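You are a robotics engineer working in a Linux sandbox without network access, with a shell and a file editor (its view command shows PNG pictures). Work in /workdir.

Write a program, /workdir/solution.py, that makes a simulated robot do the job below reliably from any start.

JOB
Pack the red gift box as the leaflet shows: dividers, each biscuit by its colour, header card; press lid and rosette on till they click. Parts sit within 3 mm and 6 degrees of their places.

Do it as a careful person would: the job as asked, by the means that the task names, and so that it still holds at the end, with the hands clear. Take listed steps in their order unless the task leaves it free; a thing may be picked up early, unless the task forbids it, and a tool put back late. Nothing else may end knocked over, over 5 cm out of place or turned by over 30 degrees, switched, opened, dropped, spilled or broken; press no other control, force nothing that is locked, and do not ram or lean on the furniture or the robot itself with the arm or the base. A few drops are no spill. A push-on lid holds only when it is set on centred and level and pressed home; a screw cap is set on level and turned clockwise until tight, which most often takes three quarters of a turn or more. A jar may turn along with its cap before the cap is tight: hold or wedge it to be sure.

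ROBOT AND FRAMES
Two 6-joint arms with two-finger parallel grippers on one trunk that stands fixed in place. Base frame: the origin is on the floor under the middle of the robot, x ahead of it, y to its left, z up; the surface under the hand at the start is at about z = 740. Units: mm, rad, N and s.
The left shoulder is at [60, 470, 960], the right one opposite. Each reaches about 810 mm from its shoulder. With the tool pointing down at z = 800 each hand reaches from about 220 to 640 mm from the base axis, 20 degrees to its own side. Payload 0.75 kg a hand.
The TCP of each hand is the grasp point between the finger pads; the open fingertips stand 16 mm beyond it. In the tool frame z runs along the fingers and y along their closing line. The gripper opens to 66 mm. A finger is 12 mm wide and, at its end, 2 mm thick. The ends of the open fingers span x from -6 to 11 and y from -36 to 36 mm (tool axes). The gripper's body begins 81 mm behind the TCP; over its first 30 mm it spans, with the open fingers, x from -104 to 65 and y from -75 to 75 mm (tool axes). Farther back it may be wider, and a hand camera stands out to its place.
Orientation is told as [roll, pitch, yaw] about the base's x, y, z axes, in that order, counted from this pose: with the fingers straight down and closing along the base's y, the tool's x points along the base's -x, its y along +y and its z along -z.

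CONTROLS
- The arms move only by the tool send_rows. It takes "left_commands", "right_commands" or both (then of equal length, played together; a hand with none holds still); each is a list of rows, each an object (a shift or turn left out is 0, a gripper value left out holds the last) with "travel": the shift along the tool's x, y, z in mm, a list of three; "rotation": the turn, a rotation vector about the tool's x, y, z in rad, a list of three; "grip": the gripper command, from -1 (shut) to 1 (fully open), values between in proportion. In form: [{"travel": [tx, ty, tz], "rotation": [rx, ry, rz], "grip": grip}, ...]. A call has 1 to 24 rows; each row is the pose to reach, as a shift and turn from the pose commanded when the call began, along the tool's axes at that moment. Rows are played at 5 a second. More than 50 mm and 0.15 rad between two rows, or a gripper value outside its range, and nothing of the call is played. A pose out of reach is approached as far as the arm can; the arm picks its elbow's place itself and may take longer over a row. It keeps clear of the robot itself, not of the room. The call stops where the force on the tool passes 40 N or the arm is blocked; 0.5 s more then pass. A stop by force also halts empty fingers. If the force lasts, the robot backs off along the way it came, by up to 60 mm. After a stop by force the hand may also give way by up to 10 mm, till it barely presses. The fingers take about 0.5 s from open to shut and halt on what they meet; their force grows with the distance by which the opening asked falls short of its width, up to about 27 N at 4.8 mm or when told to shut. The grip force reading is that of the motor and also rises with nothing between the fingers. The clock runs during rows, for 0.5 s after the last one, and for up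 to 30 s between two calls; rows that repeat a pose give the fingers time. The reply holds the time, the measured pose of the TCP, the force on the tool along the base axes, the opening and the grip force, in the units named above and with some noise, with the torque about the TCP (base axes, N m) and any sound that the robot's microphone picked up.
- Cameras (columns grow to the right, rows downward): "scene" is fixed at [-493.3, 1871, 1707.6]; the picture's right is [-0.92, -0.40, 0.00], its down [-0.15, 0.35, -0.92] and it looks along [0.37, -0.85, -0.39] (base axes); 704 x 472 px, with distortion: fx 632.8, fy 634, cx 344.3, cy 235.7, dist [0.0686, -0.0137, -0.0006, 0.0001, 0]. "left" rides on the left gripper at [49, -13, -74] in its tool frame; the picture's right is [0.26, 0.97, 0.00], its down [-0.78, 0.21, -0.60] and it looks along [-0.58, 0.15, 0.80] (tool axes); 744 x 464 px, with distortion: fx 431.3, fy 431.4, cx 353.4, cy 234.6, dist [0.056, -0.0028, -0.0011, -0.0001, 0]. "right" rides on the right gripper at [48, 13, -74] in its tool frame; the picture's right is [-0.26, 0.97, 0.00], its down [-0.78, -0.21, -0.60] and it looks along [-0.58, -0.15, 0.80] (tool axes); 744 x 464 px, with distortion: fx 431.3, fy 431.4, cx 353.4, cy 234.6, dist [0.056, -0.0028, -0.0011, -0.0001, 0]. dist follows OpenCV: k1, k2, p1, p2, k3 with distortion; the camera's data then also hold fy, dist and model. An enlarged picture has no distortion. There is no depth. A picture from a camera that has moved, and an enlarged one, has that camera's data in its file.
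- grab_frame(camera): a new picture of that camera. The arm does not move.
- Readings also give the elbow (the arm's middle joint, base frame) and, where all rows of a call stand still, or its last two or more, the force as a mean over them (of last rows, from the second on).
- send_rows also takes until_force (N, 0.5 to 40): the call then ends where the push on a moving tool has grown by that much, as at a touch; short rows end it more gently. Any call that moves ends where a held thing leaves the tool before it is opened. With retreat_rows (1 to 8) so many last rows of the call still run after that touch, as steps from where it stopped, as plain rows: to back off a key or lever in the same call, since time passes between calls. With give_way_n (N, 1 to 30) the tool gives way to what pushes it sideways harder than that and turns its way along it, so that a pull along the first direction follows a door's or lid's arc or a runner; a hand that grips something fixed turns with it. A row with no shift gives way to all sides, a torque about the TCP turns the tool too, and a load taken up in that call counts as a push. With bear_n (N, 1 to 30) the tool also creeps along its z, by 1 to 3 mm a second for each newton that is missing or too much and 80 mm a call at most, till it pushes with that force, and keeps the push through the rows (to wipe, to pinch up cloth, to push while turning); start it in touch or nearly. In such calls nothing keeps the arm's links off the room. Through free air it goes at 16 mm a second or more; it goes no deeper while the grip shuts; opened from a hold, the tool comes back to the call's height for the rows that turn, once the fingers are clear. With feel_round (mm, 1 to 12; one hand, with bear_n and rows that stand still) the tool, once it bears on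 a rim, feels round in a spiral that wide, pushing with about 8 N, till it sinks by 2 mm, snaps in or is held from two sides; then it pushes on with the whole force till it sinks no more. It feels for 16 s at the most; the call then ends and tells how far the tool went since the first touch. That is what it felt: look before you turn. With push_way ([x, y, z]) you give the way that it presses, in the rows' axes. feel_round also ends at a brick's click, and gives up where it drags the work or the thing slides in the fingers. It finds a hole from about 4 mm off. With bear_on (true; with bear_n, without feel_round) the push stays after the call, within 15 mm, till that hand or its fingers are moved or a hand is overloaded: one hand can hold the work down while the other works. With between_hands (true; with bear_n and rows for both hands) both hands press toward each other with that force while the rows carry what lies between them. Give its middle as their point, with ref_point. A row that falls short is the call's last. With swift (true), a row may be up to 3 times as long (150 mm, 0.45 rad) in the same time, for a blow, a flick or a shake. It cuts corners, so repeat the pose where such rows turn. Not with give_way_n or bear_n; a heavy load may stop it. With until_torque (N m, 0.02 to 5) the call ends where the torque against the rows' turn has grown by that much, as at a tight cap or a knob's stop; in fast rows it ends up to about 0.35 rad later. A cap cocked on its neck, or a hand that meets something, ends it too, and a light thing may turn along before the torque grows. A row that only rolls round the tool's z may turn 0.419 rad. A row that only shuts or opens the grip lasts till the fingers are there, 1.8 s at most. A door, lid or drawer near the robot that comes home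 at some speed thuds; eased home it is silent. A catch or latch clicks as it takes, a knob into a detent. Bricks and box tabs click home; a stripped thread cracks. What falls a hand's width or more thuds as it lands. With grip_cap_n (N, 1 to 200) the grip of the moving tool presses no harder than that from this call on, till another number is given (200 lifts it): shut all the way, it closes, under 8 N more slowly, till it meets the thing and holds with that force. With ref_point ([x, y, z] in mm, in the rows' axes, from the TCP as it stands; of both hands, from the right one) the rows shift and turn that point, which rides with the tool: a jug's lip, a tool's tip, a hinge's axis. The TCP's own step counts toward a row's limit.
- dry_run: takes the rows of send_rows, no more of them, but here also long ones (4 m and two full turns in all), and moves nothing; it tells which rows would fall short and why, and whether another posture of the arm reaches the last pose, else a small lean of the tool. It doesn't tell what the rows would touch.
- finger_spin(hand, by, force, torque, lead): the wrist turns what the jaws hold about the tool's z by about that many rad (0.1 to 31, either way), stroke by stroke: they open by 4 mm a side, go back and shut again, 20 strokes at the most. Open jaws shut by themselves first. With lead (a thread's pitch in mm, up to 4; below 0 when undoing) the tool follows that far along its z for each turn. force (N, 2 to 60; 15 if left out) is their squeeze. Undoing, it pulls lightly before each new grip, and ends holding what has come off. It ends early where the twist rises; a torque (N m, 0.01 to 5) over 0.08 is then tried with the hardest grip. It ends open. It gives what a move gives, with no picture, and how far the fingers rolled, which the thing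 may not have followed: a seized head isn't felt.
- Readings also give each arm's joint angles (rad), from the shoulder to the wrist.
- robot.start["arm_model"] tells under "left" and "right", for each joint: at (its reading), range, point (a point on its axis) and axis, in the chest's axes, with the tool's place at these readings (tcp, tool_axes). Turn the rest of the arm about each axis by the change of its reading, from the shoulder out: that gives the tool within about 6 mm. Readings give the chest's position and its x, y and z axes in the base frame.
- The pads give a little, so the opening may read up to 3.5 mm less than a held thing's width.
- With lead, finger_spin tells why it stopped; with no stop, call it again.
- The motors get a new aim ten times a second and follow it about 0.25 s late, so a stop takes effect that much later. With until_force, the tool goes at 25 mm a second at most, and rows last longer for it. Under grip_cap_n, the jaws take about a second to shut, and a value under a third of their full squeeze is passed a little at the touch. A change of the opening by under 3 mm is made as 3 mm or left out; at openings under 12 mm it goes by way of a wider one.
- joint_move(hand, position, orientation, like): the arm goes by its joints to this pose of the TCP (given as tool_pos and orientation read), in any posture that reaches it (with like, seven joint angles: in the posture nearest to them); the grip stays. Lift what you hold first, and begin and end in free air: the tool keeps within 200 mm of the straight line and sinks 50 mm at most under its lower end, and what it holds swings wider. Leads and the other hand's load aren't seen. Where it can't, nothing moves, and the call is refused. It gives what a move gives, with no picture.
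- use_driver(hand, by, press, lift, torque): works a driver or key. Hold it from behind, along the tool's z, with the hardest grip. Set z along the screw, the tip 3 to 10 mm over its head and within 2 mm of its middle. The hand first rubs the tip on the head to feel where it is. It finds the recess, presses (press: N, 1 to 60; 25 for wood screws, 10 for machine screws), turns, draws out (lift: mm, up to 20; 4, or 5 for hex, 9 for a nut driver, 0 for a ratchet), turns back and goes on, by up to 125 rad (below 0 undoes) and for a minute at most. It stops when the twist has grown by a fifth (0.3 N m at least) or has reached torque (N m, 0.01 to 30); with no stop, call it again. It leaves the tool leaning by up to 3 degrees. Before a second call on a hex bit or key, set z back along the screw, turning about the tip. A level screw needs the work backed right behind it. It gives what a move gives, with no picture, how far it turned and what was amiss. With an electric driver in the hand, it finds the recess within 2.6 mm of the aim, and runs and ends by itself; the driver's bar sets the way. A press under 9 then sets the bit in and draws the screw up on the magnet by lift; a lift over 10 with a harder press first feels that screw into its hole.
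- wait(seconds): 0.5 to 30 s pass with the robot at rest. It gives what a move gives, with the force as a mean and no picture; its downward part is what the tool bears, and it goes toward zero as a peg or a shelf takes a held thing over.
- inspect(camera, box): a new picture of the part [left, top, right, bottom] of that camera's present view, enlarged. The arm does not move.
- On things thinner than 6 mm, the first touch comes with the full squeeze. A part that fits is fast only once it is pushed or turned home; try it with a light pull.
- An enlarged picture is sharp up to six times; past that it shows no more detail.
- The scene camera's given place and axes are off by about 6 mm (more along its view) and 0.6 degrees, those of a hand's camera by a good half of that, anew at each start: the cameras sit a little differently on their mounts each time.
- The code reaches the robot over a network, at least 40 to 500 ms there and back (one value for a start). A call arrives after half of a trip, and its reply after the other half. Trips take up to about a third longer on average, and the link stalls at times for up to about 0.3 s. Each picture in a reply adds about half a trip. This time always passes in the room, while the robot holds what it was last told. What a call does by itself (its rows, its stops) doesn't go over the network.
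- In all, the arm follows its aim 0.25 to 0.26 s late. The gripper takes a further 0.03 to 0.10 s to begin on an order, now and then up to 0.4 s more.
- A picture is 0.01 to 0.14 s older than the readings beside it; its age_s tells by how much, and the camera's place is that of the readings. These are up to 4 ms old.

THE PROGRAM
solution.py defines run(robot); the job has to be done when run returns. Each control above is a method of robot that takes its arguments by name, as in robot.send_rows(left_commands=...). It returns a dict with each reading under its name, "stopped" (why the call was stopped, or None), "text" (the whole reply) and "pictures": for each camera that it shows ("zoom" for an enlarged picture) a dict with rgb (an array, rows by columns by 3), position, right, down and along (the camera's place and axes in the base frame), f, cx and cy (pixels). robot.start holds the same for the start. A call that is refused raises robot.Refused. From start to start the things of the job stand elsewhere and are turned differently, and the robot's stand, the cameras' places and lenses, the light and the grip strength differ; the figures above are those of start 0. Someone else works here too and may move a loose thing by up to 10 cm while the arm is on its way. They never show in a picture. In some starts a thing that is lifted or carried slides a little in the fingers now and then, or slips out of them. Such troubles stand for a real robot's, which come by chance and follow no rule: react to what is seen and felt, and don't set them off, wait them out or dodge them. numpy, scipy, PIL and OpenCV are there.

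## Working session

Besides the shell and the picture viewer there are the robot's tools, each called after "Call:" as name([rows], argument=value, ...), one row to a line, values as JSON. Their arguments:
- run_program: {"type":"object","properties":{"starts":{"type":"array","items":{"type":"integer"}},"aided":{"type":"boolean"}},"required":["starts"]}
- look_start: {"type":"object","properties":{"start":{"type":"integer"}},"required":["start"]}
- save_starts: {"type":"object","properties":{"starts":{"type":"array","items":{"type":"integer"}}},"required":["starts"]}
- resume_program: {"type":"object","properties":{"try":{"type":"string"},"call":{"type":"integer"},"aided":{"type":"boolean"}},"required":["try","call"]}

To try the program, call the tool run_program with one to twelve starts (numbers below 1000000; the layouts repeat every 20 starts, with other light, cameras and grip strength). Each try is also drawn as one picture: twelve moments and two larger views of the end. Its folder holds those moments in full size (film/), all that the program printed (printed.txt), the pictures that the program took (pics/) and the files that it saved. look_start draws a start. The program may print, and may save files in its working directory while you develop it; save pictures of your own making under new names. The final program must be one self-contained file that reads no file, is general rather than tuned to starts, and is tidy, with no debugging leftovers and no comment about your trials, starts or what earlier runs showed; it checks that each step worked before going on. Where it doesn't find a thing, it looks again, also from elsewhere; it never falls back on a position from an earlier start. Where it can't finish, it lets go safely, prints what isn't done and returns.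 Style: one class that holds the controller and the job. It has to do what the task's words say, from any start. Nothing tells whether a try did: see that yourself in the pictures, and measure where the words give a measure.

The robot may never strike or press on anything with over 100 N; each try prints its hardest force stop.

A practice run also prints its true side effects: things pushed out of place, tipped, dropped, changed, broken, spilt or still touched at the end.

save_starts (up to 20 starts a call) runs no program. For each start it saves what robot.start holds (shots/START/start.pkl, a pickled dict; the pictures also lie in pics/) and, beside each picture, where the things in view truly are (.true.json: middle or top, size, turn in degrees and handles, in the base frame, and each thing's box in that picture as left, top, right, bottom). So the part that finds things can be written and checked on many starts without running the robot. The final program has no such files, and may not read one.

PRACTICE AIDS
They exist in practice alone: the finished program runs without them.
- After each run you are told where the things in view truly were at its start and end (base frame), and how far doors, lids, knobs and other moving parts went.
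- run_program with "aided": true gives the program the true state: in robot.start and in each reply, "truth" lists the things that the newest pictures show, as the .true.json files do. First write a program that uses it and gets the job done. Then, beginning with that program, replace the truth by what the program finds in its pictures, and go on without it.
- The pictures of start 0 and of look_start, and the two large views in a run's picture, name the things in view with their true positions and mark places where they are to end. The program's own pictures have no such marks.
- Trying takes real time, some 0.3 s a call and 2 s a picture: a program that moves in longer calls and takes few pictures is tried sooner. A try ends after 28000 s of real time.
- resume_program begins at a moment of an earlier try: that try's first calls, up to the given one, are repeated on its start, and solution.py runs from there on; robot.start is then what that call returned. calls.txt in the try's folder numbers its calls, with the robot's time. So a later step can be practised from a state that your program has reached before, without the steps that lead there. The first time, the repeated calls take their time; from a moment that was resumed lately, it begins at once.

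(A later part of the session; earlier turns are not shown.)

```bash
cd /workdir && cat src/job1.py
```

```text
# ---------------------------------------------------------------- the controller and the job

ARM_DOUBT = np.r_[0.015, 0.008, 0.01, 0.04, 0.04, 0.04, 8, 8, 4, 2.5, 2.5, 5, [0.005] * 3]
FLEX = np.r_[[0.7] * 3, [0.0025] * 3]
READING = np.r_[[0.25] * 3, [0.0007] * 3]
BOX_STATE, THING_STATE = slice(42, 45), slice(45, 51)
TIPS = pose((4.0, 0.0, 16.0))
FULL_OPENING = 66.0
HOVER = 45.0
SLIPS = sorted((np.array([along, 0, out, 0, pitch, 0]) for along in (0, 14, -14, 28, -28) for out in (0, 8)
                for pitch in (0, 0.15, -0.15, 0.3, -0.3)), key=lambda slip: np.abs(slip) @ (1, 0, 2, 0, 90, 0))[1:]
CORNERS = np.array(list(itertools.product((1, -1), repeat=3)))


class GiftBoxPacker:
    """Packs the gift box. Poses are true ones in the base frame, unless they are called read."""

    def __init__(self, robot):
        self.robot = robot
        self.left, self.right = self.arms = make_arm(robot.start, "left", 0), make_arm(robot.start, "right", 21)
        self.state = np.zeros(51)
        self.doubt = np.diag(np.r_[ARM_DOUBT, FLEX, ARM_DOUBT, FLEX, 25, 25, 0.08, np.ones(6)] ** 2)
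        self.box_guess = self.leaflet = self.focus = None
        self.steps, self.things, self.album, self.failures, self.lost = leaflet_steps(), [], [], [], []
        self.surveys = self.clicks = 0
        self.take(robot.start)

    # ------------------------------------------------------------ readings and belief

    def take(self, reply):
        """Notes a reply's readings. What was known of an arm's flex fades as the arm moves on."""
        for arm in self.arms:
            joints = backward(arm, read_pose(reply, arm.name), np.inf)
            moved = 0.0 if arm.joints is None else np.sum(np.abs(joints - arm.joints))
            if moved > 0.004:
                kept = np.exp(-moved)
                self.state[arm.flex] *= kept
                self.doubt[arm.flex] *= kept
                self.doubt[:, arm.flex] *= kept
                self.doubt[arm.flex, arm.flex] += np.diag((1 - kept ** 2) * FLEX ** 2 + READING ** 2)
            arm.joints, arm.gap = joints, reply[arm.name + "_finger_gap"]
        sounds = reply.get("text", "").partition("heard:")[2]
        self.clicks += "snap" in sounds or "click" in sounds
        return reply

    def other(self, arm):
        return self.left if arm is self.right else self.right

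    def tool(self, arm, joints=None, state=None):
        joints = arm.joints if joints is None else joints
        state = self.state if state is None else state
        return shifted(forward(arm, joints + state[arm.offsets]), state[arm.shift]) @ twist(state[arm.flex])

    def mount(self, arm, state=None):
        return arm.mount @ twist((self.state if state is None else state)[arm.mounting])

    def box(self, state=None):
        x, y, yaw = (self.state if state is None else state)[BOX_STATE]
        return self.box_guess @ pose((x, y, 0), about(Z, yaw))

    def joints_for(self, arm, tool, reach=WRIST_REACH):
        """The readings at which the tool truly has this pose, or None."""
        joints = backward(arm, shifted(tool @ inverse(twist(self.state[arm.flex])), -self.state[arm.shift]), reach)
        if joints is None:
            return None
        joints = joints - self.state[arm.offsets]
        within = np.all(joints > arm.limits[:, 0] + 0.08) and np.all(joints < arm.limits[:, 1] - 0.08)
        return joints if within and joints[4] > 0.2 and abs(joints[3]) < 2.0 else None

    # ------------------------------------------------------------ moving

    def synchronise(self, arm):
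        """Makes the commanded pose known, by commanding one outright. For free air only."""
        aim = forward(arm, arm.joints + sag(arm, arm.joints))
        angles = Rotation.from_matrix(aim[:3, :3] @ DOWN).as_euler("xyz")
        self.take(self.robot.joint_move(hand=arm.name, position=aim[:3, 3].tolist(), orientation=angles.tolist()))
        arm.aim, arm.stopped = aim, False

    def play(self, arm, commands, **options):
        """Sends joint commands as rows. Tells whether they all ran."""
        aims = [arm.aim]
        for aim in (forward(arm, command) for command in commands):
            last, step = aims[-1], difference(aim, aims[-1])
            count = int(max(np.linalg.norm(step[:3]) / 48, np.linalg.norm(step[3:]) / 0.14)) + 1
            aims += [blend(last, aim, (i + 1) / count) for i in range(count)]
        for first in range(1, len(aims), 24):
            batch = aims[first:first + 24]
            steps = [inverse(arm.aim) @ aim for aim in batch]
            rows = [{"travel": step[:3, 3].tolist(), "rotation": turn_vector(step).tolist()} for step in steps]
            reply = self.take(self.robot.send_rows(**{arm.name + "_commands": rows}, **options))
            if reply["stopped"] or "out of reach" in reply["text"]:
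                arm.aim, arm.stopped = forward(arm, arm.joints + sag(arm, arm.joints)), True
                return False
            arm.aim = batch[-1]
        return True

    def follow(self, arm, waypoints, pace=30.0, free=True):
        """Moves through joint angles, pace mm a row. Each command leads its joint by the joint's friction."""
        path = [arm.joints]
        for goal in waypoints:
            change = jacobian(arm, (path[-1] + goal) / 2) @ (goal - path[-1])
            count = max(1.1 * np.linalg.norm(change[:3]) / pace, 1.15 * np.linalg.norm(change[3:]) / 0.11,
                        np.max(np.abs(goal - path[-1])) / 0.11)
            path += list(np.linspace(path[-1], goal, int(count) + 2)[1:])
        path.insert(-1, 0.2 * path[-2] + 0.8 * path[-1]) if len(path) > 2 else None
        commands, way, since = [], np.zeros(6), path[0].copy()
        for before, joints in zip(path, path[1:]):
            now = np.where(np.abs(joints - before) > 1e-4, np.sign(joints - before), way)
            since, way = np.where(now != way, before, since), now
            run = np.abs(joints - since)
            lead = np.where(way > 0, *arm.lead) * np.where(run < 5e-4, 0, 0.8 + 0.2 * np.minimum(run / 0.01, 1))
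            commands.append(joints + sag(arm, joints) + lead)
        goal = path[-1]
        if not self.play(arm, commands + [commands[-1]] * 2 + [goal + sag(arm, goal) + arm.lead.mean(0)]):
            return False
        if free:
            change = np.clip(0.3 * (goal - arm.joints), -0.002, 0.002) * (run > 0.002)
            arm.lead += change * np.array([way > 0, way < 0])
        return True

    def slide(self, arm, goal, pace=15.0, free=True):
        """Moves the tool along a straight line."""
        start = self.tool(arm)
        count = int(np.linalg.norm(difference(goal, start) * (1, 1, 1, 150, 150, 150)) / pace) + 1
        path = [self.joints_for(arm, blend(start, goal, (i + 1) / count), WRIST_REACH + 4) for i in range(count)]
        if any(joints is None for joints in path):
            raise RuntimeError(f"the {arm.name} arm cannot reach along its way")
        return self.follow(arm, path, 1.2 * pace, free)

    def settle(self, arm, goal, side=0.5, height=1.5, yaw=0.004, tilt=0.015, free=True):
        """Corrects the tool's pose till it is within these bounds, sparing the joints that stick the most."""
        bounds = np.array([side, side, height, tilt, tilt, yaw])
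        for _ in range(7):
            error = difference(goal, self.tool(arm)) / bounds
            if np.max(np.abs(error)) < 1:
                return True
            slopes = jacobian(arm, arm.joints) / bounds[:, None]
            for used in ([0, 3, 4, 5], [0, 1, 3, 4, 5], [0, 1, 2, 3, 4, 5]):
                step, part = np.zeros(6), slopes[:, used]
                step[used] = np.linalg.solve(part.T @ part + np.eye(len(used)) / 0.04 ** 2, part.T @ error)
                if np.max(np.abs(error - slopes @ step)) < 0.6:
                    break
            if not self.follow(arm, [arm.joints + step], 10.0, free):
                return False
        return np.max(np.abs(difference(goal, self.tool(arm)) / bounds)) < 2

    def withdraw(self, arm, height=HOVER):
        """Takes the hand straight up, also from a touch after which its commanded pose is not known."""
        if not arm.stopped:
            goal = shifted(self.tool(arm), height * Z)
            if self.joints_for(arm, goal, WRIST_REACH + 3) is not None and self.slide(arm, goal, 10.0, free=False):
                return
        rows = [{"travel": (rise * self.tool(arm)[2, :3]).tolist()} for rise in np.linspace(0, height + 8, 7)[1:]]
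        self.take(self.robot.send_rows(**{arm.name + "_commands": rows}))
        self.synchronise(arm)

    def set_opening(self, arm, gap, **options):
        grip = float(np.clip(2 * gap / FULL_OPENING - 1, -1, 1))
        self.take(self.robot.send_rows(**{arm.name + "_commands": [{"grip": grip}]}, **options))

    # ------------------------------------------------------------ keeping clear

    def walls(self):
        """Blocks round the box's walls and its pocket for the card."""
        box, (half_x, half_y), wall, height = self.box(), BOX.half, BOX.wall / 2, BOX.height
        return [*(block(box, (wall, half_y, height), (side * (half_x - wall), 0, 0)) for side in (1, -1)),
                *(block(box, (half_x, wall, height), (0, side * (half_y - wall), 0)) for side in (1, -1)),
                block(box, (9, 41, BOX.pocket_top), (half_x + 9, 0, 0))]

    def obstacles(self, without=None):
        """Blocks round the table and all that is known to stand on it."""
        blocks = [block(pose(), (2000, 2000, 100), (0, 0, TABLE - 100))]
        blocks += [block(arm.base, (75, 75, 100), (0, 0, -50)) for arm in self.arms]
        blocks.append(block(self.left.base, (215, 620, 30), (-80, -470, -155)))
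        if self.box_guess is not None:
            blocks += self.walls()
            if self.leaflet is None:
                blocks.append(block(self.box() @ pose((105, 0, 0), about(Y, LEAFLET.lean)), (60, 340, 200), (60, 0, 150)))
            else:
                blocks.append(block(self.leaflet, (60, LEAFLET.half_width + 8, 200), (57, 0, 150)))
        for thing in self.things:
            if thing is not without and thing.arm is None:
                frame, half = self.where(thing), thing.kind.half
                blocks += [block(frame, (*half[:2], 4), (0, 0, -4)), block(frame, (9, 9, KNOB))] if thing.kind is LID \
                    else [block(frame, half)]
        return blocks

    def body(self, arm):
        """Points on the hand and on what it holds, in the tool's frame."""
        if arm.held is None:
            return hand_points(arm.gap)
        x, y, z = arm.held.kind.half
        rim = [wire((x, y, level), (x, -y, level), (-x, -y, level), (-x, y, level), (x, y, level)) for level in (z, -z)]
        return np.vstack([hand_points(arm.gap), carry(TIPS @ arm.held.pose, np.vstack(rim))])

    def apart(self, arm, joints, body):
        """How much room the other arm leaves at these joint angles."""
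        other = self.other(arm)
        theirs = arm_points(other, other.joints)
        return min(cdist(arm_points(arm, joints), theirs).min() - 70,
                   cdist(carry(self.tool(arm, joints), body), theirs).min() - 35)

    def room(self, arm, joints, body, blocks):
        return min(self.apart(arm, joints, body), clearance(carry(self.tool(arm, joints), body), blocks))

    def route(self, arm, goal, margin=25.0):
        """Joint angles to pass on the way to the goal, so that the hand keeps clear; or None."""
        body, blocks = self.body(arm), [*self.obstacles(), block(pose(), (2000, 2000, 15), (0, 0, TABLE))]
        ends = [arm.joints, goal]
        rooms = [room - 0.3 * abs(room) - 2 for room in (self.room(arm, joints, body, blocks) for joints in ends)]
        places = [self.tool(arm, joints)[:3, 3] for joints in ends]

        def clear(first, second):
            for joints in np.linspace(first, second, int(np.max(np.abs(second - first) * (1, 1, 1, .4, .4, .25)) / 0.03) + 2):
                place = self.tool(arm, joints)[:3, 3]
                needed = min(margin, *(room + 0.2 * np.linalg.norm(place - end) for room, end in zip(rooms, places)))
                if self.room(arm, joints, body, blocks) < needed:
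                    return False
            return True

        def drawn(joints, rise, back):
            tool = self.tool(arm, joints)
            inward = unit((arm.base[:3, 3] - tool[:3, 3]) * (1, 1, 0))
            return self.joints_for(arm, shifted(tool, rise * Z + back * inward))

        if clear(*ends):
            return [goal]
        for rise, back in ((30, 10), (60, 20), (100, 40), (60, 100), (150, 80), (120, 200), (200, 200)):
            first, last = (drawn(joints, rise, back) for joints in ends)
            for vias in ([first], [last], [first, last]):
                way = [arm.joints, *vias, goal]
                if all(joints is not None for joints in vias) and all(map(clear, way, way[1:])):
                    return way[1:]
        return None

    def go(self, arm, tool):
        """Takes the tool to a pose through free air."""
        if arm.stopped:
            self.synchronise(arm)
        goal = self.joints_for(arm, tool, WRIST_REACH + 3)
        if goal is None:
            raise RuntimeError(f"the {arm.name} arm cannot reach its goal")
        way = self.route(arm, goal) if self.apart(arm, goal, self.body(arm)) > 10 else None
        if way is None:
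            self.park(self.other(arm))
            way = self.route(arm, goal)
        if way is None:
            raise RuntimeError(f"the {arm.name} arm finds no clear way")
        arm.parked = False
        if not self.follow(arm, way, 25.0 if arm.held else 32.0):
            raise RuntimeError(f"the {arm.name} arm met something on its way")

    def park(self, arm):
        if not arm.parked:
            arm.parked = True
            self.go(arm, pose((340, arm.side * 420, TABLE + 220), hand_axes(0.0)))
            arm.parked = True

    # ------------------------------------------------------------ looking

    def snap(self, arm, points=None):
        """A picture of the hand's camera; with points, enlarged on them."""
        height, width = arm.lens.rgb.shape[:2]
        frame = np.array([0, 0, width, height])
        if points is not None:
            pixels = project(arm.lens, carry(inverse(self.tool(arm) @ self.mount(arm)), points))
            low, high = (np.clip(bound, 0, frame[2:]) for bound in (pixels.min(0), pixels.max(0)))
            size = frame[2:] * np.clip(np.max((high - low + 30) / frame[2:]), 0.3, 1.0)
            corner = np.clip((low + high - size) / 2, 0, frame[2:] - size)
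            frame = np.r_[corner, corner + size]
        reply = self.robot.inspect(camera=arm.name, box=[int(value) for value in frame])
        view = make_view(reply["pictures"]["zoom"], arm.balance)
        view.arm, view.joints, view.gap = arm, arm.joints, arm.gap
        view.camera = self.tool(arm) @ self.mount(arm)
        return view

    def camera(self, view, state=None):
        return self.tool(view.arm, view.joints, state) @ self.mount(view.arm, state)

    def vantage(self, arm, target, distance, azimuth, slant, aside=0.45, margin=30.0):
        """A tool pose whose camera sees the target about this far away, towards this azimuth and this far off the vertical.

        The target appears aside of the fingers' direction by that angle.
        """
        body, blocks = self.body(arm), self.obstacles()
        eye = self.mount(arm)[:3, 3]
        options = itertools.product((0, 0.25, -0.25, 0.5, -0.5, 0.9, -0.9, 1.4, -1.4), (0, 0.15, -0.15, 0.3, -0.3, 0.5, 0.7),
                                    (1, 1.15, 1.35, 1.6))
        for swing, lean, scale in sorted(options, key=lambda o: o[0] ** 2 + 4 * o[1] ** 2 + 3 * (o[2] - 1) ** 2):
            axes = hand_axes(azimuth + swing, slant + lean - aside)
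            ahead = eye * (1, 0, 1) + scale * distance * np.array([-np.sin(aside), 0, np.cos(aside)])
            tool = pose(target - axes @ ahead, axes)
            joints = self.joints_for(arm, tool, WRIST_REACH - 8)
            sight_line = np.linspace(carry(tool, eye), target, 16)[:-5]
            if joints is not None and self.room(arm, joints, body, blocks) > margin and clearance(sight_line, blocks) > 20:
                return tool
        return None

    def bearing(self, arm, place):
        offset = np.asarray(place)[:2] - arm.base[:2, 3]
        return np.arctan2(offset[1], offset[0])

    def loosen_box(self):
        """The box has some play between its blocks, so a touch may move it."""
        self.doubt[BOX_STATE, BOX_STATE] += np.diag(np.square((1.0, 1.0, 0.006)))

    def adopt(self, result):
        self.state, self.doubt = result.values, result.doubt
        thing, change = self.focus, twist(self.state[THING_STATE])
        if thing is not None:
            thing.pose = change @ thing.pose if thing.arm else thing.pose @ change
        self.state[THING_STATE] = 0

    # ------------------------------------------------------------ calibration

    def calibrate_camera(self, arm):
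        """Finds the camera's place on the hand from the fingers, and its colour cast from the table."""
        views = []
        for gap in (36.0, FULL_OPENING):
            self.set_opening(arm, gap)
            views.append(self.snap(arm))
        result = fit(lambda state: [(view, finger_outline(view.gap), inverse(self.mount(arm, state))) for view in views],
                     self.state, self.doubt, (12, 8, 5, 3, 1.5, 0.7))
        if result.hits[:, 0].min() < 45:
            return False
        self.adopt(result)
        self.doubt[arm.mounting, arm.mounting] += np.diag(np.r_[[0.15] * 3, [0.002] * 3] ** 2)
        arm.balance = arm.balance * white_balance(views[-1].rgb)
        return True

    def sight_box(self, view, reaches):
        """Corrects the belief by the box's outline in a picture. Tells whether it was seen."""
        result = fit(lambda state: [(view, box_outline, inverse(self.camera(view, state)) @ self.box(state))],
                     self.state, self.doubt, reaches)
        seen = result.hits[0, 0] > max(50, 0.45 * result.expected[0, 0]) and result.strain < 60
        if seen:
            self.adopt(result)
            view.camera = self.camera(view)
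        return seen

    def find_box(self):
        """Looks where the first pictures show most red, then from place to place, till the box's outline fits."""
        views = [make_view(picture) for picture in self.robot.start["pictures"].values()]
        for view in views:
            view.camera = view.read
        arm = self.right
        for place in (spot_box(views)[0][:2, 3], (450, -100), (450, 100), (450, -300), (600, 0), (300, 0)):
            for _ in range(2):
                tool = self.vantage(arm, np.r_[place, TABLE + 30], 340, 0.4, 0.5)
                if tool is None:
                    break
                self.go(arm, tool)
                view = self.snap(arm)
                self.box_guess, score = spot_box([view])
                if score > 0.45 and self.sight_box(view, (20, 12, 8, 4, 2, 1)):
                    return
                place, self.box_guess = self.box_guess[:2, 3], None
                if score < 0.1:
                    break
        raise RuntimeError("the box was not found")

    def calibrate_arm(self, arm):
        """Finds the errors of the arm's readings by looking at the box from several sides."""
        middle = carry(self.box(), (0, 0, 30))
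        seen = 0
        for swing, slant, distance in ((0, 0.5, 320), (0.9, 0.4, 270), (-0.9, 0.4, 270), (-0.4, 0.9, 260), (0.4, 0.3, 220),
                                       (0.4, 0.8, 300), (-0.5, 0.5, 320), (0, 0.6, 260)):
            tool = self.vantage(arm, middle, distance, self.bearing(arm, middle) - arm.side * swing, slant)
            if tool is not None:
                self.go(arm, tool)
                view = self.snap(arm)
                self.album.append(view)
                seen += self.sight_box(view, (25, 16, 10, 6, 3, 1.5, 1) if seen < 3 else (8, 4, 2, 1))
            if seen == 5:
                return
        if seen < 3:
            raise RuntimeError(f"the {arm.name} arm could not be calibrated")

    def prepare(self):
        for arm in self.arms:
            self.synchronise(arm)
        for arm in self.arms:
            self.park(arm)
            for yaw in (0.6, -0.6, 1.2, None):
                if self.calibrate_camera(arm):
                    break
                if yaw is None:
                    raise RuntimeError(f"the {arm.name} camera does not show its fingers")
                self.go(arm, pose((380, arm.side * 300, TABLE + 200), hand_axes(yaw, -0.2)))
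        self.find_box()
        for arm in (self.right, self.left):
            self.calibrate_arm(arm)
            self.park(arm)
        for view in self.album:
            view.camera = self.camera(view)
        self.leaflet = spot_leaflet(self.album, self.box())
```

```bash
cd /workdir && cat src/job2.py
```

```text
    # ------------------------------------------------------------ finding the parts

    def where(self, thing, state=None):
        """A thing's pose. That of a held one is kept relative to the fingertips, that of a packed one to the box."""
        state = self.state if state is None else state
        change = twist(state[THING_STATE]) if thing is self.focus else np.eye(4)
        if thing.arm:
            return self.tool(thing.arm, state=state) @ TIPS @ change @ thing.pose
        return (self.box(state) if thing.packed else np.eye(4)) @ thing.pose @ change

    def attend(self, thing, spread):
        """Takes a thing's pose into the belief, with this doubt about it."""
        self.focus = thing
        self.doubt[THING_STATE] = self.doubt[:, THING_STATE] = 0
        self.doubt[THING_STATE, THING_STATE] = np.diag(np.square(spread))

    def outline(self, thing):
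        """A thing's outline, without what walls and dividers hide and without yellow before yellow."""
        frame, walls = self.where(thing), self.walls()
        dividers = [block(self.where(other), np.add(other.kind.half, 2.0)) for other in self.things
                    if other is not thing and other.kind in DIVIDERS]

        def visible(eye):
            edges = thing.kind.outline(thing, eye)
            rays = carry(frame, eye), carry(frame, np.vstack([edge.points for edge in edges]))
            hidden = crossed(*rays, walls, -3.0) | crossed(*rays, dividers, 200.0 if thing.kind in DIVIDERS else -3.0)
            for edge, part in zip(edges, np.split(hidden, np.cumsum([len(edge.points) for edge in edges]))):
                thin(edge, ~part)
            return edges
        return visible

    def sight(self, thing, views, reaches, guesses=()):
        """Corrects the belief by the outlines of a thing, the box and its fittings. Tells whether the thing was seen.

        The guesses are changes of the thing's pose that are tried where it is not seen as expected.
        """
        shown = [thing] + [other for other in self.things if other is not thing and other.packed and other.kind is not BISCUIT]

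        def layout(state):
            frames = [self.where(other, state) for other in shown] + [self.box(state)]
            cameras = [inverse(self.camera(view, state)) for view in views]
            return [(view, outline, into @ frame) for outline, frame in zip(outlines, frames) for view, into in zip(views, cameras)]

        for guess in (np.zeros(6), *guesses):
            self.state[THING_STATE] = guess
            outlines = [self.outline(other) for other in shown] + [box_outline]
            result = fit(layout, self.state, self.doubt, reaches)
            hits, expected = result.hits[:len(views)].sum(0), result.expected[:len(views)].sum(0)
            if hits[0] >= max(15, 0.45 * expected[0]) and np.all(hits >= 0.35 * expected - 1.5) and result.strain < 70:
                self.adopt(result)
                return True
        self.state[THING_STATE] = 0
        return False

    def overlook(self, arm, place, swing=0.0):
        """A picture from high over a place on the table, or None."""
        tool = self.vantage(arm, np.r_[place[:2], TABLE + 20], 340, self.bearing(arm, place) + swing, 0.3)
        if tool is None or self.route(arm, self.joints_for(arm, tool)) is None:
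            return None
        self.go(arm, tool)
        view = self.snap(arm)
        self.sight_box(view, (5, 2.5, 1))
        return view

    def spot(self, kind, views, area):
        """Things of a kind that lie loose in an area: not in the box and not on the leaflet."""
        taken = [block(self.box(), (*BOX.half, 100)), block(self.leaflet, (150, LEAFLET.half_width, 300), (140, 0, 0))]
        return [Record(kind=kind, colour=colour, pose=pose((*frame[:2, 3], TABLE + kind.rest), frame[:3, :3]),
                       arm=None, lodged=False, packed=False)
                for frame, colour in kind.spot(views, area, kind) if clearance(frame[:3, 3][None], taken) > 8]

    def note(self, views, area):
        """Notes the loose parts that these pictures show, in place of what was known to lie there."""
        views, found = [view for view in views if view is not None], []
        wanted = [kind for kind in KINDS if any(step.kind is kind and step.thing is None for step in self.steps)]
        kept = [thing for thing in self.things if thing.packed or thing.arm]
        loose = [thing for thing in self.things if not (thing.packed or thing.arm)]
        for thing in [*(thing for kind in wanted if views for thing in self.spot(kind, views, area)), *loose]:
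            if clearance(thing.pose[None, :3, 3], [block(other.pose, other.kind.half) for other in found]) > 12:
                found.append(thing)
        self.things, self.focus = kept + found, None

    def survey(self):
        """Looks over the whole table, each time from other sides."""
        swing, views = (0.0, 0.35, -0.35, 0.7, -0.7)[self.surveys % 5], []
        self.surveys += 1
        for arm in self.arms:
            self.park(self.other(arm))
            self.set_opening(arm, FULL_OPENING, grip_cap_n=200)
            for x, y in ((300, 60), (280, 230), (280, 400), (360, 520), (540, 470), (520, 240)):
                views.append(self.overlook(arm, (x, arm.side * y), swing))
        self.note(views, TABLE_TOP)

    def lose(self, thing):
        """Forgets a thing that is not where it was believed to be; it will be looked for round there."""
        self.things, self.focus = [other for other in self.things if other is not thing], None
        self.lost.append(thing.pose[:2, 3])

    def search(self):
        while self.lost:
            place = self.lost.pop()
            arm = self.left if place[1] > 0 else self.right
            self.set_opening(arm, FULL_OPENING, grip_cap_n=200)
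            self.note([self.overlook(arm, place, swing) for swing in (0.7, 0.0, -0.7)], (place, (220, 220)))
```

```bash
cd /workdir && cat src/job3.py
```

```text
    # ------------------------------------------------------------ planning

    def effort(self, arm, tips, opening, blocks):
        """What speaks against working with the fingertips at this pose; infinite without reach or room."""
        tool = tips @ inverse(TIPS)
        low, high = (self.joints_for(arm, shifted(tool, rise * Z), WRIST_REACH - 4) for rise in (0, HOVER))
        if low is None or high is None:
            return np.inf
        room = clearance(carry(tool, hand_points(opening)), blocks)
        if room < 1.5:
            return np.inf
        return (low[5] / 2.5) ** 2 + low[3] ** 2 + 0.2 / low[2] ** 2 + 3 / room

    def plan(self, thing, source, target):
        """The easiest way for one arm to take a thing from one pose to another, or None."""
        kind, blocks, plans = thing.kind, self.obstacles(thing), []
        packing = self.over_box(target)
        ends = ((target, kind.set if packing else kind.taken, kind.parting, 26.0 * (packing and kind is BISCUIT)),
                (source, kind.taken, kind.opening, 0.0))
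        for arm, (grasp, cost) in itertools.product(self.arms, kind.grasps):
            frames = []
            cost += 3 * sum(arm is failed.arm and grasp is failed.grasp for failed in self.failures if failed.thing is thing)
            for frame, yaws, opening, rise in ends:
                options = [frame @ pose(axes=about(Z, yaw)) for yaw in yaws]
                efforts = [self.effort(arm, shifted(option, rise * Z) @ grasp, opening, blocks) for option in options]
                cost += min(efforts)
                if cost == np.inf:
                    break
                frames.append(options[np.argmin(efforts)])
            else:
                place = inverse(self.box()) @ frames[0]
                plans.append(Record(cost=cost, arm=arm, thing=thing, grasp=grasp, source=frames[1], place=place))
        return min(plans, key=lambda plan: plan.cost, default=None)

    def over_box(self, frame):
        return np.all(np.abs(carry(inverse(self.box()), frame[:3, 3])[:2]) < np.add(BOX.half, (20, 0)))

    # ------------------------------------------------------------ watching a part

    def corners(self, thing, frame=None):
        return carry(self.where(thing) if frame is None else frame, CORNERS * thing.kind.half)

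    def observe(self, arm, kind, frame):
        """Turns the other hand's camera on a part that will have this pose; on a face, if the part is flat."""
        other, place = self.other(arm), carry(frame, (0 if kind is LID else 25) * Z)
        facing = place - other.base[:3, 3]
        if kind in FLAT:
            facing = frame[:3, 0] * np.sign(frame[:3, 0] @ facing)
        azimuth = np.arctan2(facing[1], facing[0]) + (0.0, 0.3, -0.3)[len(self.failures) % 3]
        tool = self.vantage(other, place, 280 if kind is LID else 220, azimuth, 0.9, 0.33)
        if tool is None:
            raise RuntimeError(f"the {other.name} hand finds no place to watch from")
        if np.max(np.abs(difference(tool, self.tool(other)) * (1, 1, 1, 200, 200, 200))) > 35:
            self.go(other, tool)

    def watch(self, arm, thing, reaches, guesses=()):
        """Measures a thing at the box: a biscuit from the working hand, any other part from both."""
        views = [self.snap(arm)]
        if thing.kind is not BISCUIT:
            box = carry(self.box(), CORNERS * (*BOX.half, 0) + BOX.height * Z)
            views.append(self.snap(self.other(arm), np.vstack([box, self.corners(thing)])))
        return self.sight(thing, views, reaches, guesses)

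    def miss(self, thing, place):
        """Shift and turn of a thing from a place, in the box's axes."""
        return difference(inverse(self.box()) @ self.where(thing), place)

    # ------------------------------------------------------------ taking and setting

    def pick(self, plan):
        arm, thing, kind = plan.arm, plan.thing, plan.thing.kind
        thing.pose, thing.lodged, thing.packed = plan.source, thing.packed, False

        def goal(rise=0.0):
            return shifted(self.where(thing) @ plan.grasp @ inverse(TIPS), rise * Z)

        self.set_opening(arm, FULL_OPENING, grip_cap_n=200)
        self.go(arm, goal(HOVER))
        if kind is CARD:
            self.observe(arm, kind, self.where(thing))
        self.attend(thing, kind.loose)
        if not self.sight(thing, [self.snap(each) for each in (self.arms if kind is CARD else [arm])], (12, 7, 3, 1.5, 1)):
            self.lose(thing)
            raise RuntimeError(f"the {kind.name} is not where it was")
        self.set_opening(arm, kind.opening)
        above = kind.half[2] - plan.grasp[2, 3] + 4
        self.slide(arm, goal(above))
        self.settle(arm, goal(above), 1.0, 2.5, 0.015)
        for lower in (0.0, 3.5):
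            thing.pose = shifted(thing.pose, -lower * Z)
            self.slide(arm, goal(), 8.0)
            self.settle(arm, goal(), 0.6, 1.2, 0.008)
            self.set_opening(arm, 0.0, grip_cap_n=kind.squeeze)
            if kind is not BISCUIT or lower or arm.gap > BISCUIT_GAP:
                break
            self.set_opening(arm, kind.opening)
        held = inverse(self.tool(arm) @ TIPS) @ self.where(thing)
        thing.pose, thing.arm, thing.lodged, arm.held = pose(held[:3, 3] * (1, 0, 1), plan.grasp[:3, :3].T), arm, False, thing
        self.check_grip(arm)
        self.withdraw(arm)
        self.check_grip(arm)

    def check_grip(self, arm):
        thing = arm.held
        if not max(thing.kind.width - 7, 0.5) < arm.gap < thing.kind.width + 4:
            self.release(arm, thing.kind.opening)
            self.lose(thing)
            raise RuntimeError(f"the {thing.kind.name} is not between the fingers")

    def release(self, arm, opening):
        thing = arm.held
        thing.pose, thing.arm, arm.held = self.where(thing), None, None
        self.set_opening(arm, opening)

    def goal(self, arm, place, rise=0.0):
        """The tool's pose at which the held part stands this high over a place in the box's frame."""
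        return shifted(self.box() @ place @ inverse(TIPS @ arm.held.pose), rise * Z)

    def set_down(self, arm, place):
        """Sets the held part down outside the box."""
        thing = arm.held
        self.go(arm, self.goal(arm, place, HOVER))
        self.slide(arm, self.goal(arm, place, 25))
        self.settle(arm, self.goal(arm, place, 25), 1.0, 3.0, 0.01)
        self.check_grip(arm)
        self.slide(arm, self.goal(arm, place), 8.0, free=False)
        self.release(arm, thing.kind.opening)
        self.withdraw(arm)
        thing.pose = self.box() @ place
        thing.pose[2, 3] = TABLE + thing.kind.rest

    def measure_held(self, arm):
        """Finds how the part lies in the fingers, also where it has slid."""
        thing = arm.held
        thing.lodged = False
        self.check_grip(arm)
        self.attend(thing, thing.kind.gripped)
        if not self.watch(arm, thing, (10, 6, 3, 1.5, 0.8), SLIPS if thing.kind in FLAT else ()):
            raise RuntimeError(f"the {thing.kind.name} is not seen in the hand")

    def line_up(self, arm, place):
        """Brings the held part to just over the mouth that it has to enter."""
        rise = arm.held.kind.entry + 3
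        self.measure_held(arm)
        self.slide(arm, self.goal(arm, place, rise), 6.0)
        self.settle(arm, self.goal(arm, place, rise), 1.0, 2.5, 0.008)
        self.attend(arm.held, np.multiply(arm.held.kind.gripped, 0.5))
        self.watch(arm, arm.held, (4, 2, 1, 0.7))
        self.settle(arm, self.goal(arm, place, rise), 0.6, 2.5, 0.006)

    def sinks(self, arm, place, rises):
        """Tells whether the held part goes down through these heights, and stays true to its place."""
        thing = arm.held
        for rise in rises:
            goal = self.goal(arm, place, rise)
            if not self.slide(arm, goal, 2.5, free=False) or difference(self.tool(arm), goal)[2] > 8:
                return False
        self.loosen_box()
        self.attend(thing, (1, 0.4, 1.5, 0.02, 0.04, 0.01))
        seen = self.watch(arm, thing, (8, 4, 2, 1))
        error = six_of(inverse(shifted(self.box() @ place, max(rises[-1], 0) * Z)) @ self.where(thing))
        return seen and np.all(np.abs(error) < thing.kind.astray)

    def leave(self, arm, thing, place):
        """Takes the hand off a part that it has let go, and looks how it sits. Tells whether it was seen."""
        self.withdraw(arm)
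        thing.pose, thing.packed = place, True
        self.loosen_box()
        self.attend(thing, thing.kind.seated)
        self.set_opening(arm, FULL_OPENING, grip_cap_n=200)
        return self.watch(arm, thing, (6, 3, 1.5, 0.8))

    def insert(self, arm, place):
        """Sets a flat part into its slot. A card that is brought in leaning is stood up once its foot is in."""
        thing, kind = arm.held, arm.held.kind
        leaning = place[2, 2] < 0.999
        self.go(arm, self.goal(arm, place, HOVER))
        self.observe(arm, kind, self.box() @ place)
        for _ in range(6):
            self.line_up(arm, place)
            if self.sinks(arm, place, kind.stages[0]):
                thing.lodged = True
                if leaning or self.sinks(arm, place, kind.stages[1]):
                    break
            self.slide(arm, self.goal(arm, place, HOVER), 6.0, free=False)
            self.loosen_box()
        else:
            raise RuntimeError(f"the {kind.name} does not go in")
        if leaning:
            place = self.stand_up(arm, place)
        else:
            self.release(arm, kind.parting)
        self.leave(arm, thing, place)

    def stand_up(self, arm, leaning):
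        """Lets go of the leaning card and pushes it upright with the near finger, so that it slides home."""
        lean = np.arcsin(-leaning[0, 2])
        upright = leaned(leaning, -lean)
        tips = inverse(self.box()) @ self.goal(arm, upright, CARD.stages[0][-1]) @ TIPS
        self.release(arm, CARD.parting)
        for more in np.arange(0, 0.5, 0.05):
            axes = about(Y, -lean - more) @ tips[:3, :3]
            goal = self.box() @ pose(tips[:3, 3] + (CARD.parting / 2 - 1) * X, axes) @ inverse(TIPS)
            if self.joints_for(arm, goal, WRIST_REACH - 6) is not None:
                self.slide(arm, goal, 3.0, free=False)
                self.settle(arm, goal, 1.0, 3.0, 0.03, 0.03, free=False)
                break
        return upright

    def lower(self, arm, place):
        """Lets a biscuit down into its cell as far as the fingers have room, and lets it go."""
        thing, kind = arm.held, arm.held.kind
        self.go(arm, self.goal(arm, place, HOVER))
        self.measure_held(arm)
        fingers, blocks = hand_points(kind.parting), self.obstacles()
        drop = next(rise for rise in range(40)
                    if rise == 39 or clearance(carry(self.goal(arm, place, rise), fingers), blocks) > 1.0)
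        self.slide(arm, self.goal(arm, place, kind.entry - 3))
        self.settle(arm, self.goal(arm, place, kind.entry - 3), 0.8, 3, 0.02, 0.03)
        self.slide(arm, self.goal(arm, place, drop), 6.0)
        self.attend(thing, np.multiply(kind.gripped, 0.5))
        self.watch(arm, thing, (4, 2, 1, 0.7))
        self.settle(arm, self.goal(arm, place, drop), 0.5, 1.5, 0.02, 0.03, free=False)
        self.check_grip(arm)
        self.release(arm, kind.parting)
        self.leave(arm, thing, place)

    def press(self, arm):
        """Pushes straight down, harder and harder, till something clicks."""
        clicks, arm.stopped = self.clicks, True
        for force in (14, 20, 26, 31):
            if self.clicks == clicks:
                way = (-self.tool(arm)[2, :3]).tolist()
                self.take(self.robot.send_rows(**{arm.name + "_commands": [{}] * 10}, bear_n=force, push_way=way))

    def press_on(self, arm, place):
        """Sets the lid or the rosette on and presses it home."""
        thing, kind, clicks = arm.held, arm.held.kind, self.clicks
        self.go(arm, self.goal(arm, place, HOVER))
        self.observe(arm, kind, self.box() @ place)
        self.slide(arm, self.goal(arm, place, kind.entry + 10))
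        for _ in range(5):
            self.line_up(arm, place)
            if self.sinks(arm, place, kind.stages[0]) and self.clicks == clicks:
                self.press(arm)
            if self.clicks > clicks:
                break
            self.withdraw(arm, kind.entry + 10)
            self.loosen_box()
        else:
            raise RuntimeError(f"the {kind.name} does not click home")
        self.release(arm, kind.parting)
        self.leave(arm, thing, place)
```

```bash
cd /workdir && cat src/job4.py src/job5.py tmp/hooks.py tmp/build.py tmp/full.py
```

```text
    # ------------------------------------------------------------ the job

    def stopovers(self, step):
        """Poses at which a part can be set down and taken anew: a slot that is still empty, or a bare spot."""
        kind = step.kind
        if kind in FLAT:
            return [self.box() @ other.place for other in self.steps
                    if other.kind is kind and other.thing is None and other is not step]
        for arm in self.arms:
            self.set_opening(arm, FULL_OPENING, grip_cap_n=200)
        views = [self.overlook(arm, (350, arm.side * 70)) for arm in self.arms]
        spots = bare_spots([view for view in views if view], ((390, 0), (130, 220)), kind.half[0] + 12)
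        blocks = self.obstacles()[1:]
        return [pose((*spot[:2], TABLE + kind.half[2] + 2)) for spot in spots if clearance(spot[None], blocks) > kind.half[0] + 15]

    def choose(self, step):
        """The easiest plan that takes a loose part to the step's place, or else to a stopover; or None."""
        def easiest(target, extra=0.0):
            plans = filter(None, (self.plan(thing, self.where(thing), target) for thing in things))
            return [(plan.cost + extra, plan) for plan in plans]

        things = [thing for thing in self.things if thing.kind is step.kind and thing.colour == step.colour
                  and not any(thing is other.thing for other in self.steps)]
        options = easiest(self.box() @ step.place)
        for lean in CARD_LEANS if step.kind is CARD else ():
            options += easiest(self.box() @ leaned(step.place, lean), 2 + 10 * lean)
        if things and not options:
            for stopover in self.stopovers(step):
                second = self.plan(things[0], stopover, self.box() @ step.place)
                options += easiest(stopover, second.cost) if second else []
                if len(options) >= 10:
                    break
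        return min(options, key=lambda option: option[0], default=(0, None))[1]

    def deliver(self, arm, place):
        """Sets the held part at a place that is given in the box's frame."""
        kind = arm.held.kind
        if not self.over_box(self.box() @ place):
            self.set_down(arm, place)
        else:
            (self.insert if kind in FLAT else self.lower if kind is BISCUIT else self.press_on)(arm, place)

    def attempt(self, action, *arguments):
        """Tells whether the action went well."""
        try:
            action(*arguments)
            return True
        except (RuntimeError, self.robot.Refused) as trouble:
            print(f"Trouble: {trouble}")
            return False

    def carry_out(self, plan):
        """Tells whether the part got to the plan's place. One that cannot be set there is put back."""
        arm = plan.arm
        if self.attempt(self.pick, plan) and self.attempt(self.deliver, arm, plan.place):
            return True
        self.failures.append(plan)
        for place in (plan.place, inverse(self.box()) @ plan.source):
            self.withdraw(arm, 30.0)
            if not (arm.held and self.attempt(self.check_grip, arm)):
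                return False
            if self.attempt(self.deliver, arm, place):
                return place is plan.place
        if arm.held:
            raise RuntimeError(f"the {arm.held.kind.name} could not be put back")
        return False

    def accomplish(self, step):
        for _ in range(10):
            self.search()
            plan = self.choose(step)
            if plan is None:
                self.survey()
            elif self.carry_out(plan) and np.linalg.norm((plan.place - step.place)[:3, 3]) < 15:
                step.thing = plan.thing
                return
        raise RuntimeError(f"no {step.kind.name} could be brought to its place")

    def pack(self):
        self.prepare()
        self.survey()
        for step in self.steps:
            self.accomplish(step)

    def let_go(self, arm):
        """Lowers what the hand holds till it touches, and opens the fingers."""
        rows = [{"travel": (-depth * self.tool(arm)[2, :3]).tolist()} for depth in np.linspace(5, 120, 24)]
        self.take(self.robot.send_rows(**{arm.name + "_commands": rows}, until_force=4))
        arm.stopped = True
        self.release(arm, arm.held.kind.opening)
        self.withdraw(arm)

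    def work(self):
        """Does the job as far as it can be done, and takes the hands clear."""
        self.attempt(self.pack)
        for arm in self.arms:
            if arm.held:
                self.attempt(self.let_go, arm)
            self.attempt(self.park, arm)
        undone = [" ".join(filter(None, (step.colour, step.kind.name))) for step in self.steps if step.thing is None]
        print("Not done: " + ", ".join(undone) if undone else "The box is packed.")


def run(robot):
    GiftBoxPacker(robot).work()


# ======== development hooks
import io, pickle, time, traceback, os, sys
np.set_printoptions(precision=2, suppress=True, linewidth=200)
DEV = Record(n=0, calls=0, views=[], job=None, t=0.0, truth=None, quiet=False)
_print = print
def print(*a, **k):
    if DEV.job is None: return _print(*a, **k)
    with open('dev.txt', 'a') as f: _print(*a, **k, file=f)
def draw(view, res=None):
    im = np.clip(view.rgb, 0, 255).astype(np.uint8)[:, :, ::-1].copy()
    for i, (v, outline, placed) in enumerate(res.items if res else []):
        if v is not view: continue
        for e in outline(inverse(placed)[:3, 3]):
            for p in project(v, carry(placed, e.points)):
                if abs(p).max() < 3000: cv2.circle(im, tuple(int(a) for a in p * 8), 6, (255, 255, 0), -1, cv2.LINE_AA, 3)
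        for p, e in zip(res.matches[i].pixels, res.errors[i]):
            cv2.circle(im, tuple(int(a) for a in p * 8), 9, (0, 255, 0) if abs(e) < 1.2 else (255, 0, 255), -1, cv2.LINE_AA, 3)
    return im[::-1, ::-1]
_fit = fit
def fit(*a, **k):
    r = _fit(*a, **k)
    vs = []
    for v, _, _ in r.items:
        if not any(v is w for w in vs): vs.append(v)
    f = sys._getframe(1); who = f.f_code.co_name + '<' + f.f_back.f_code.co_name
    if DEV.job is not None:
        for v in vs: cv2.imwrite('fit_%03d.jpg' % v.n, draw(v, r), [1, 85])
    DEV.fit = 'v%s %d/%d rest %d/%d s%.0f' % (getattr(vs[0], 'n', -1), r.hits[:len(vs),0].sum(), r.expected[:len(vs),0].sum(), r.hits[len(vs):,0].sum(), r.expected[len(vs):,0].sum(), r.strain) + ' %d%%' % (100*np.min((r.hits[:len(vs)].sum(0)+1.5)/(r.expected[:len(vs)].sum(0)+1e-3)))
    if not DEV.quiet and not who.startswith('sight<') and not who.endswith('overlook'): print('   fit', who, DEV.fit)
    return r
class Spy:
    def __init__(s, robot): s._r = robot; s.start = robot.start; s.Refused = robot.Refused
    def __getattr__(s, name):
        def call(**k):
            r = getattr(s._r, name)(**k); DEV.calls += 1; DEV.t = r.get('t', DEV.t)
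            if r.get('truth'): DEV.truth = r['truth']
            DEV.last = r
            if r.get('stopped') or any(w in r['text'].lower() for w in ('sound', 'click', 'thud', 'short', 'hear')): print('   call', DEV.calls, name, 'stopped:', r.get('stopped'), '|', ' '.join(l for l in r['text'].splitlines() if not l.startswith(('left_', 'right_', 'chest', 't:')))[:300])
            return r
        return call
_snap = GiftBoxPacker.snap
def snap(self, arm, *a, **k):
    v = _snap(self, arm, *a, **k); v.n = DEV.n; DEV.n += 1
    if DEV.job is not None:
        cv2.imwrite('view_%03d.png' % v.n, np.clip(v.rgb / arm.balance, 0, 255).round().astype(np.uint8)[:, :, ::-1])
        DEV.views.append(dict(n=v.n, arm=arm.name, joints=v.joints, gap=v.gap, focal=v.focal, centre=v.centre, balance=arm.balance, camera=v.camera,
                              call=DEV.calls, who=sys._getframe(1).f_code.co_name, truth=DEV.truth, state=dump(self)))
    return v
GiftBoxPacker.snap = snap
def wrap(name, after):
    f = getattr(GiftBoxPacker, name, None)
    if f is None: return
    def g(self, *a, **k):
        c = DEV.calls; r = f(self, *a, **k)
        if DEV.job is not None: after(self, r, DEV.calls - c, *a, **k)
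        return r
    setattr(GiftBoxPacker, name, g)
def six(d): return '[%.1f %.1f %.1f | %.1f %.1f %.1f]' % (*d[:3], *np.degrees(d[3:]))
def force(arm): return np.round(DEV.last.get(arm.name + '_ft_force', [0, 0, 0]), 0)
if 1: wrap('settle', lambda s, r, n, arm, goal, *a, **k: print('   settle', n, r, six(difference(s.tool(arm), goal))))
wrap('slide', lambda s, r, n, arm, goal, *a, **k: print('   slide', r, six(difference(s.tool(arm), goal)), force(arm), 'gap %.1f' % arm.gap, 'call', DEV.calls))
wrap('sight', lambda s, r, n, t, *a, **k: print('   sight', r, DEV.fit, 'in box', six(six_of(inverse(s.box()) @ s.where(t))), 'in hand ' + six(difference(t.pose, inverse(DEV.plan.grasp))) if t.arm and hasattr(DEV, 'plan') else ''))
_pick = GiftBoxPacker.pick
def pick(self, plan):
    DEV.plan = plan; g = plan.grasp
    print('PICK', plan.thing.kind.name, plan.thing.colour, plan.arm.name, 'cost %.1f' % plan.cost, 'at', plan.source[:2, 3], 'offset', g[1, 3], 'tilt %.2f' % np.arccos(-g[2, 2]), 'call', DEV.calls, 'view', DEV.n)
    return _pick(self, plan)
GiftBoxPacker.pick = pick
def show(job):
    B = inverse(job.box())
    print('box', job.box()[:2, 3], 'leaflet', (B @ job.leaflet)[:2, 3], '%.0f' % np.degrees(yaw_of(B @ job.leaflet)))
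    print(' '.join('%s(%.0f %.0f %.0f)' % (t.colour or t.kind.name[:5], *job.where(t)[:2, 3], np.degrees(yaw_of(job.where(t)))) for t in job.things))
def dump(job):
    d = {k: v for k, v in vars(job).items() if k not in ('robot', 'album')}
    lens = [(a.lens.rgb, a.lens.free) for a in job.arms]
    for a in job.arms: a.lens.rgb = a.lens.free = None
    try:
        f = io.BytesIO(); p = pickle.Pickler(f); p.persistent_id = lambda o: o.name if any(o is k for k in KINDS) else None
        p.dump(d); return f.getvalue()
    finally:
        for a, l in zip(job.arms, lens): a.lens.rgb, a.lens.free = l
def restore(job, blob):
    u = pickle.Unpickler(io.BytesIO(blob)); u.persistent_load = lambda n: [k for k in KINDS if k.name == n][0]
    job.clicks = 0; job.failures = []; job.lost = []; vars(job).update(u.load()); job.album = []
    old = getattr(job, 'steps', []); job.steps = leaflet_steps()
    for a, b in zip(old, job.steps):
        b.thing = getattr(a, 'thing', None)
        if getattr(a, 'done', False): b.thing = min((t for t in job.things if t.packed and t.kind is b.kind), key=lambda t: np.linalg.norm((t.pose - b.place)[:3, 3]))
    for a in job.arms: a.lens.rgb = np.zeros((464, 744, 3), np.uint8)
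wrap('note', lambda s, r, n, *a: show(s))
wrap('sinks', lambda s, r, n, arm, place, rises: print('   SINKS', rises, r))
wrap('press', lambda s, r, n, arm: print('   PRESS', n, force(arm)))
wrap('leave', lambda s, r, n, arm, t, place: print('   LEFT', t.colour or t.kind.name, r, six(s.miss(t, place)), true_miss(s, t, place)))
def steps(job, upto=99):
    for i, step in enumerate(job.steps[:upto]):
        if step.thing is None: job.accomplish(step); mark(job, 'step%d' % i)
MARKS = {}
def mark(job, name):
    MARKS[name] = (DEV.calls, dump(job)); print('== mark', name, 'call', DEV.calls, 't %.0f' % DEV.t, 'view', DEV.n, 'cpu %.0f' % time.process_time())
def dev_run(robot, body, resume=None):
    if resume:
        job = GiftBoxPacker.__new__(GiftBoxPacker); job.robot = Spy(robot)
        DEV.calls, blob = pickle.load(open('/workdir/runs/%s/log.pkl' % resume[0], 'rb'))[1][resume[1]]; restore(job, blob); DEV.job = job
    else: job = DEV.job = GiftBoxPacker(Spy(robot))
    try: body(job)
    except Exception as e: print(''.join('  %s:%d\n' % (f.name, f.lineno) for f in traceback.extract_tb(e.__traceback__)), repr(e)); _print('EXC', repr(e)[:150])
    MARKS['end'] = (DEV.calls, dump(job))
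    pickle.dump((DEV.views, MARKS), open('log.pkl', 'wb'))
    print('calls', DEV.calls, 'views', DEV.n, 'cpu %.0f' % time.process_time())

def true_box():
    T = DEV.truth or []
    T = T.get('things', T) if isinstance(T, dict) else T
    D = [t for t in T if 'divider' in t['name'] and abs(t['centre'][2] - 758) < 1.5]
    B = DEV.job.box(); E = []
    for t in D:
        p = carry(inverse(B), t['centre'])[:2]
        if np.abs(p).max() > 70: continue
        q = np.array([np.sign(p[0]) * 23.85, 0] if 'long' in t['name'] else [0, np.round(p[1] / 47.7) * 47.7]); E.append(p - q)
    return T, B, (np.mean(E, 0) if len(E) > 2 else None)
def true_miss(job, thing, place):
    T, B, e = true_box()
    C = [carry(inverse(B), t['centre']) - place[:3, 3] for t in T if thing.kind.name in t['name'] and 'centre' in t]
    if e is None or not C: return ''
    c = min(C, key=np.linalg.norm) - np.r_[e, 0]
    return 'TRUE [%.1f %.1f %.1f] %.1f' % (*c, np.linalg.norm(c))
_acc = GiftBoxPacker.accomplish
def accomplish(self, step):
    i = [s is step for s in self.steps].index(True)
    if i == 0 and 'surveyed' not in MARKS: mark(self, 'surveyed')
    if step.thing is None: _acc(self, step); mark(self, 'step%d' % i)
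GiftBoxPacker.accomplish = accomplish
def resumed(job):
    job.prepare = lambda: None
    def survey(): del job.prepare, job.survey
    job.survey = survey
    job.work()
import sys,glob
parts=['geo','vis','things','arm']+sorted(f[13:-3] for f in glob.glob('/workdir/src/job*.py'))
s=''.join(open(f'/workdir/src/{p}.py').read() for p in parts)
if len(sys.argv)>1:
    s+=open('/workdir/tmp/hooks.py').read()
    for f in sys.argv[1:]:
        s+='\n'+(open(f).read() if f.endswith('.py') else f)+'\n'
compile(s,'solution.py','exec')
open('/workdir/solution.py','w').write(s)
print(len(s.splitlines()),'lines')
def run(robot): dev_run(robot, lambda job: job.work())
```

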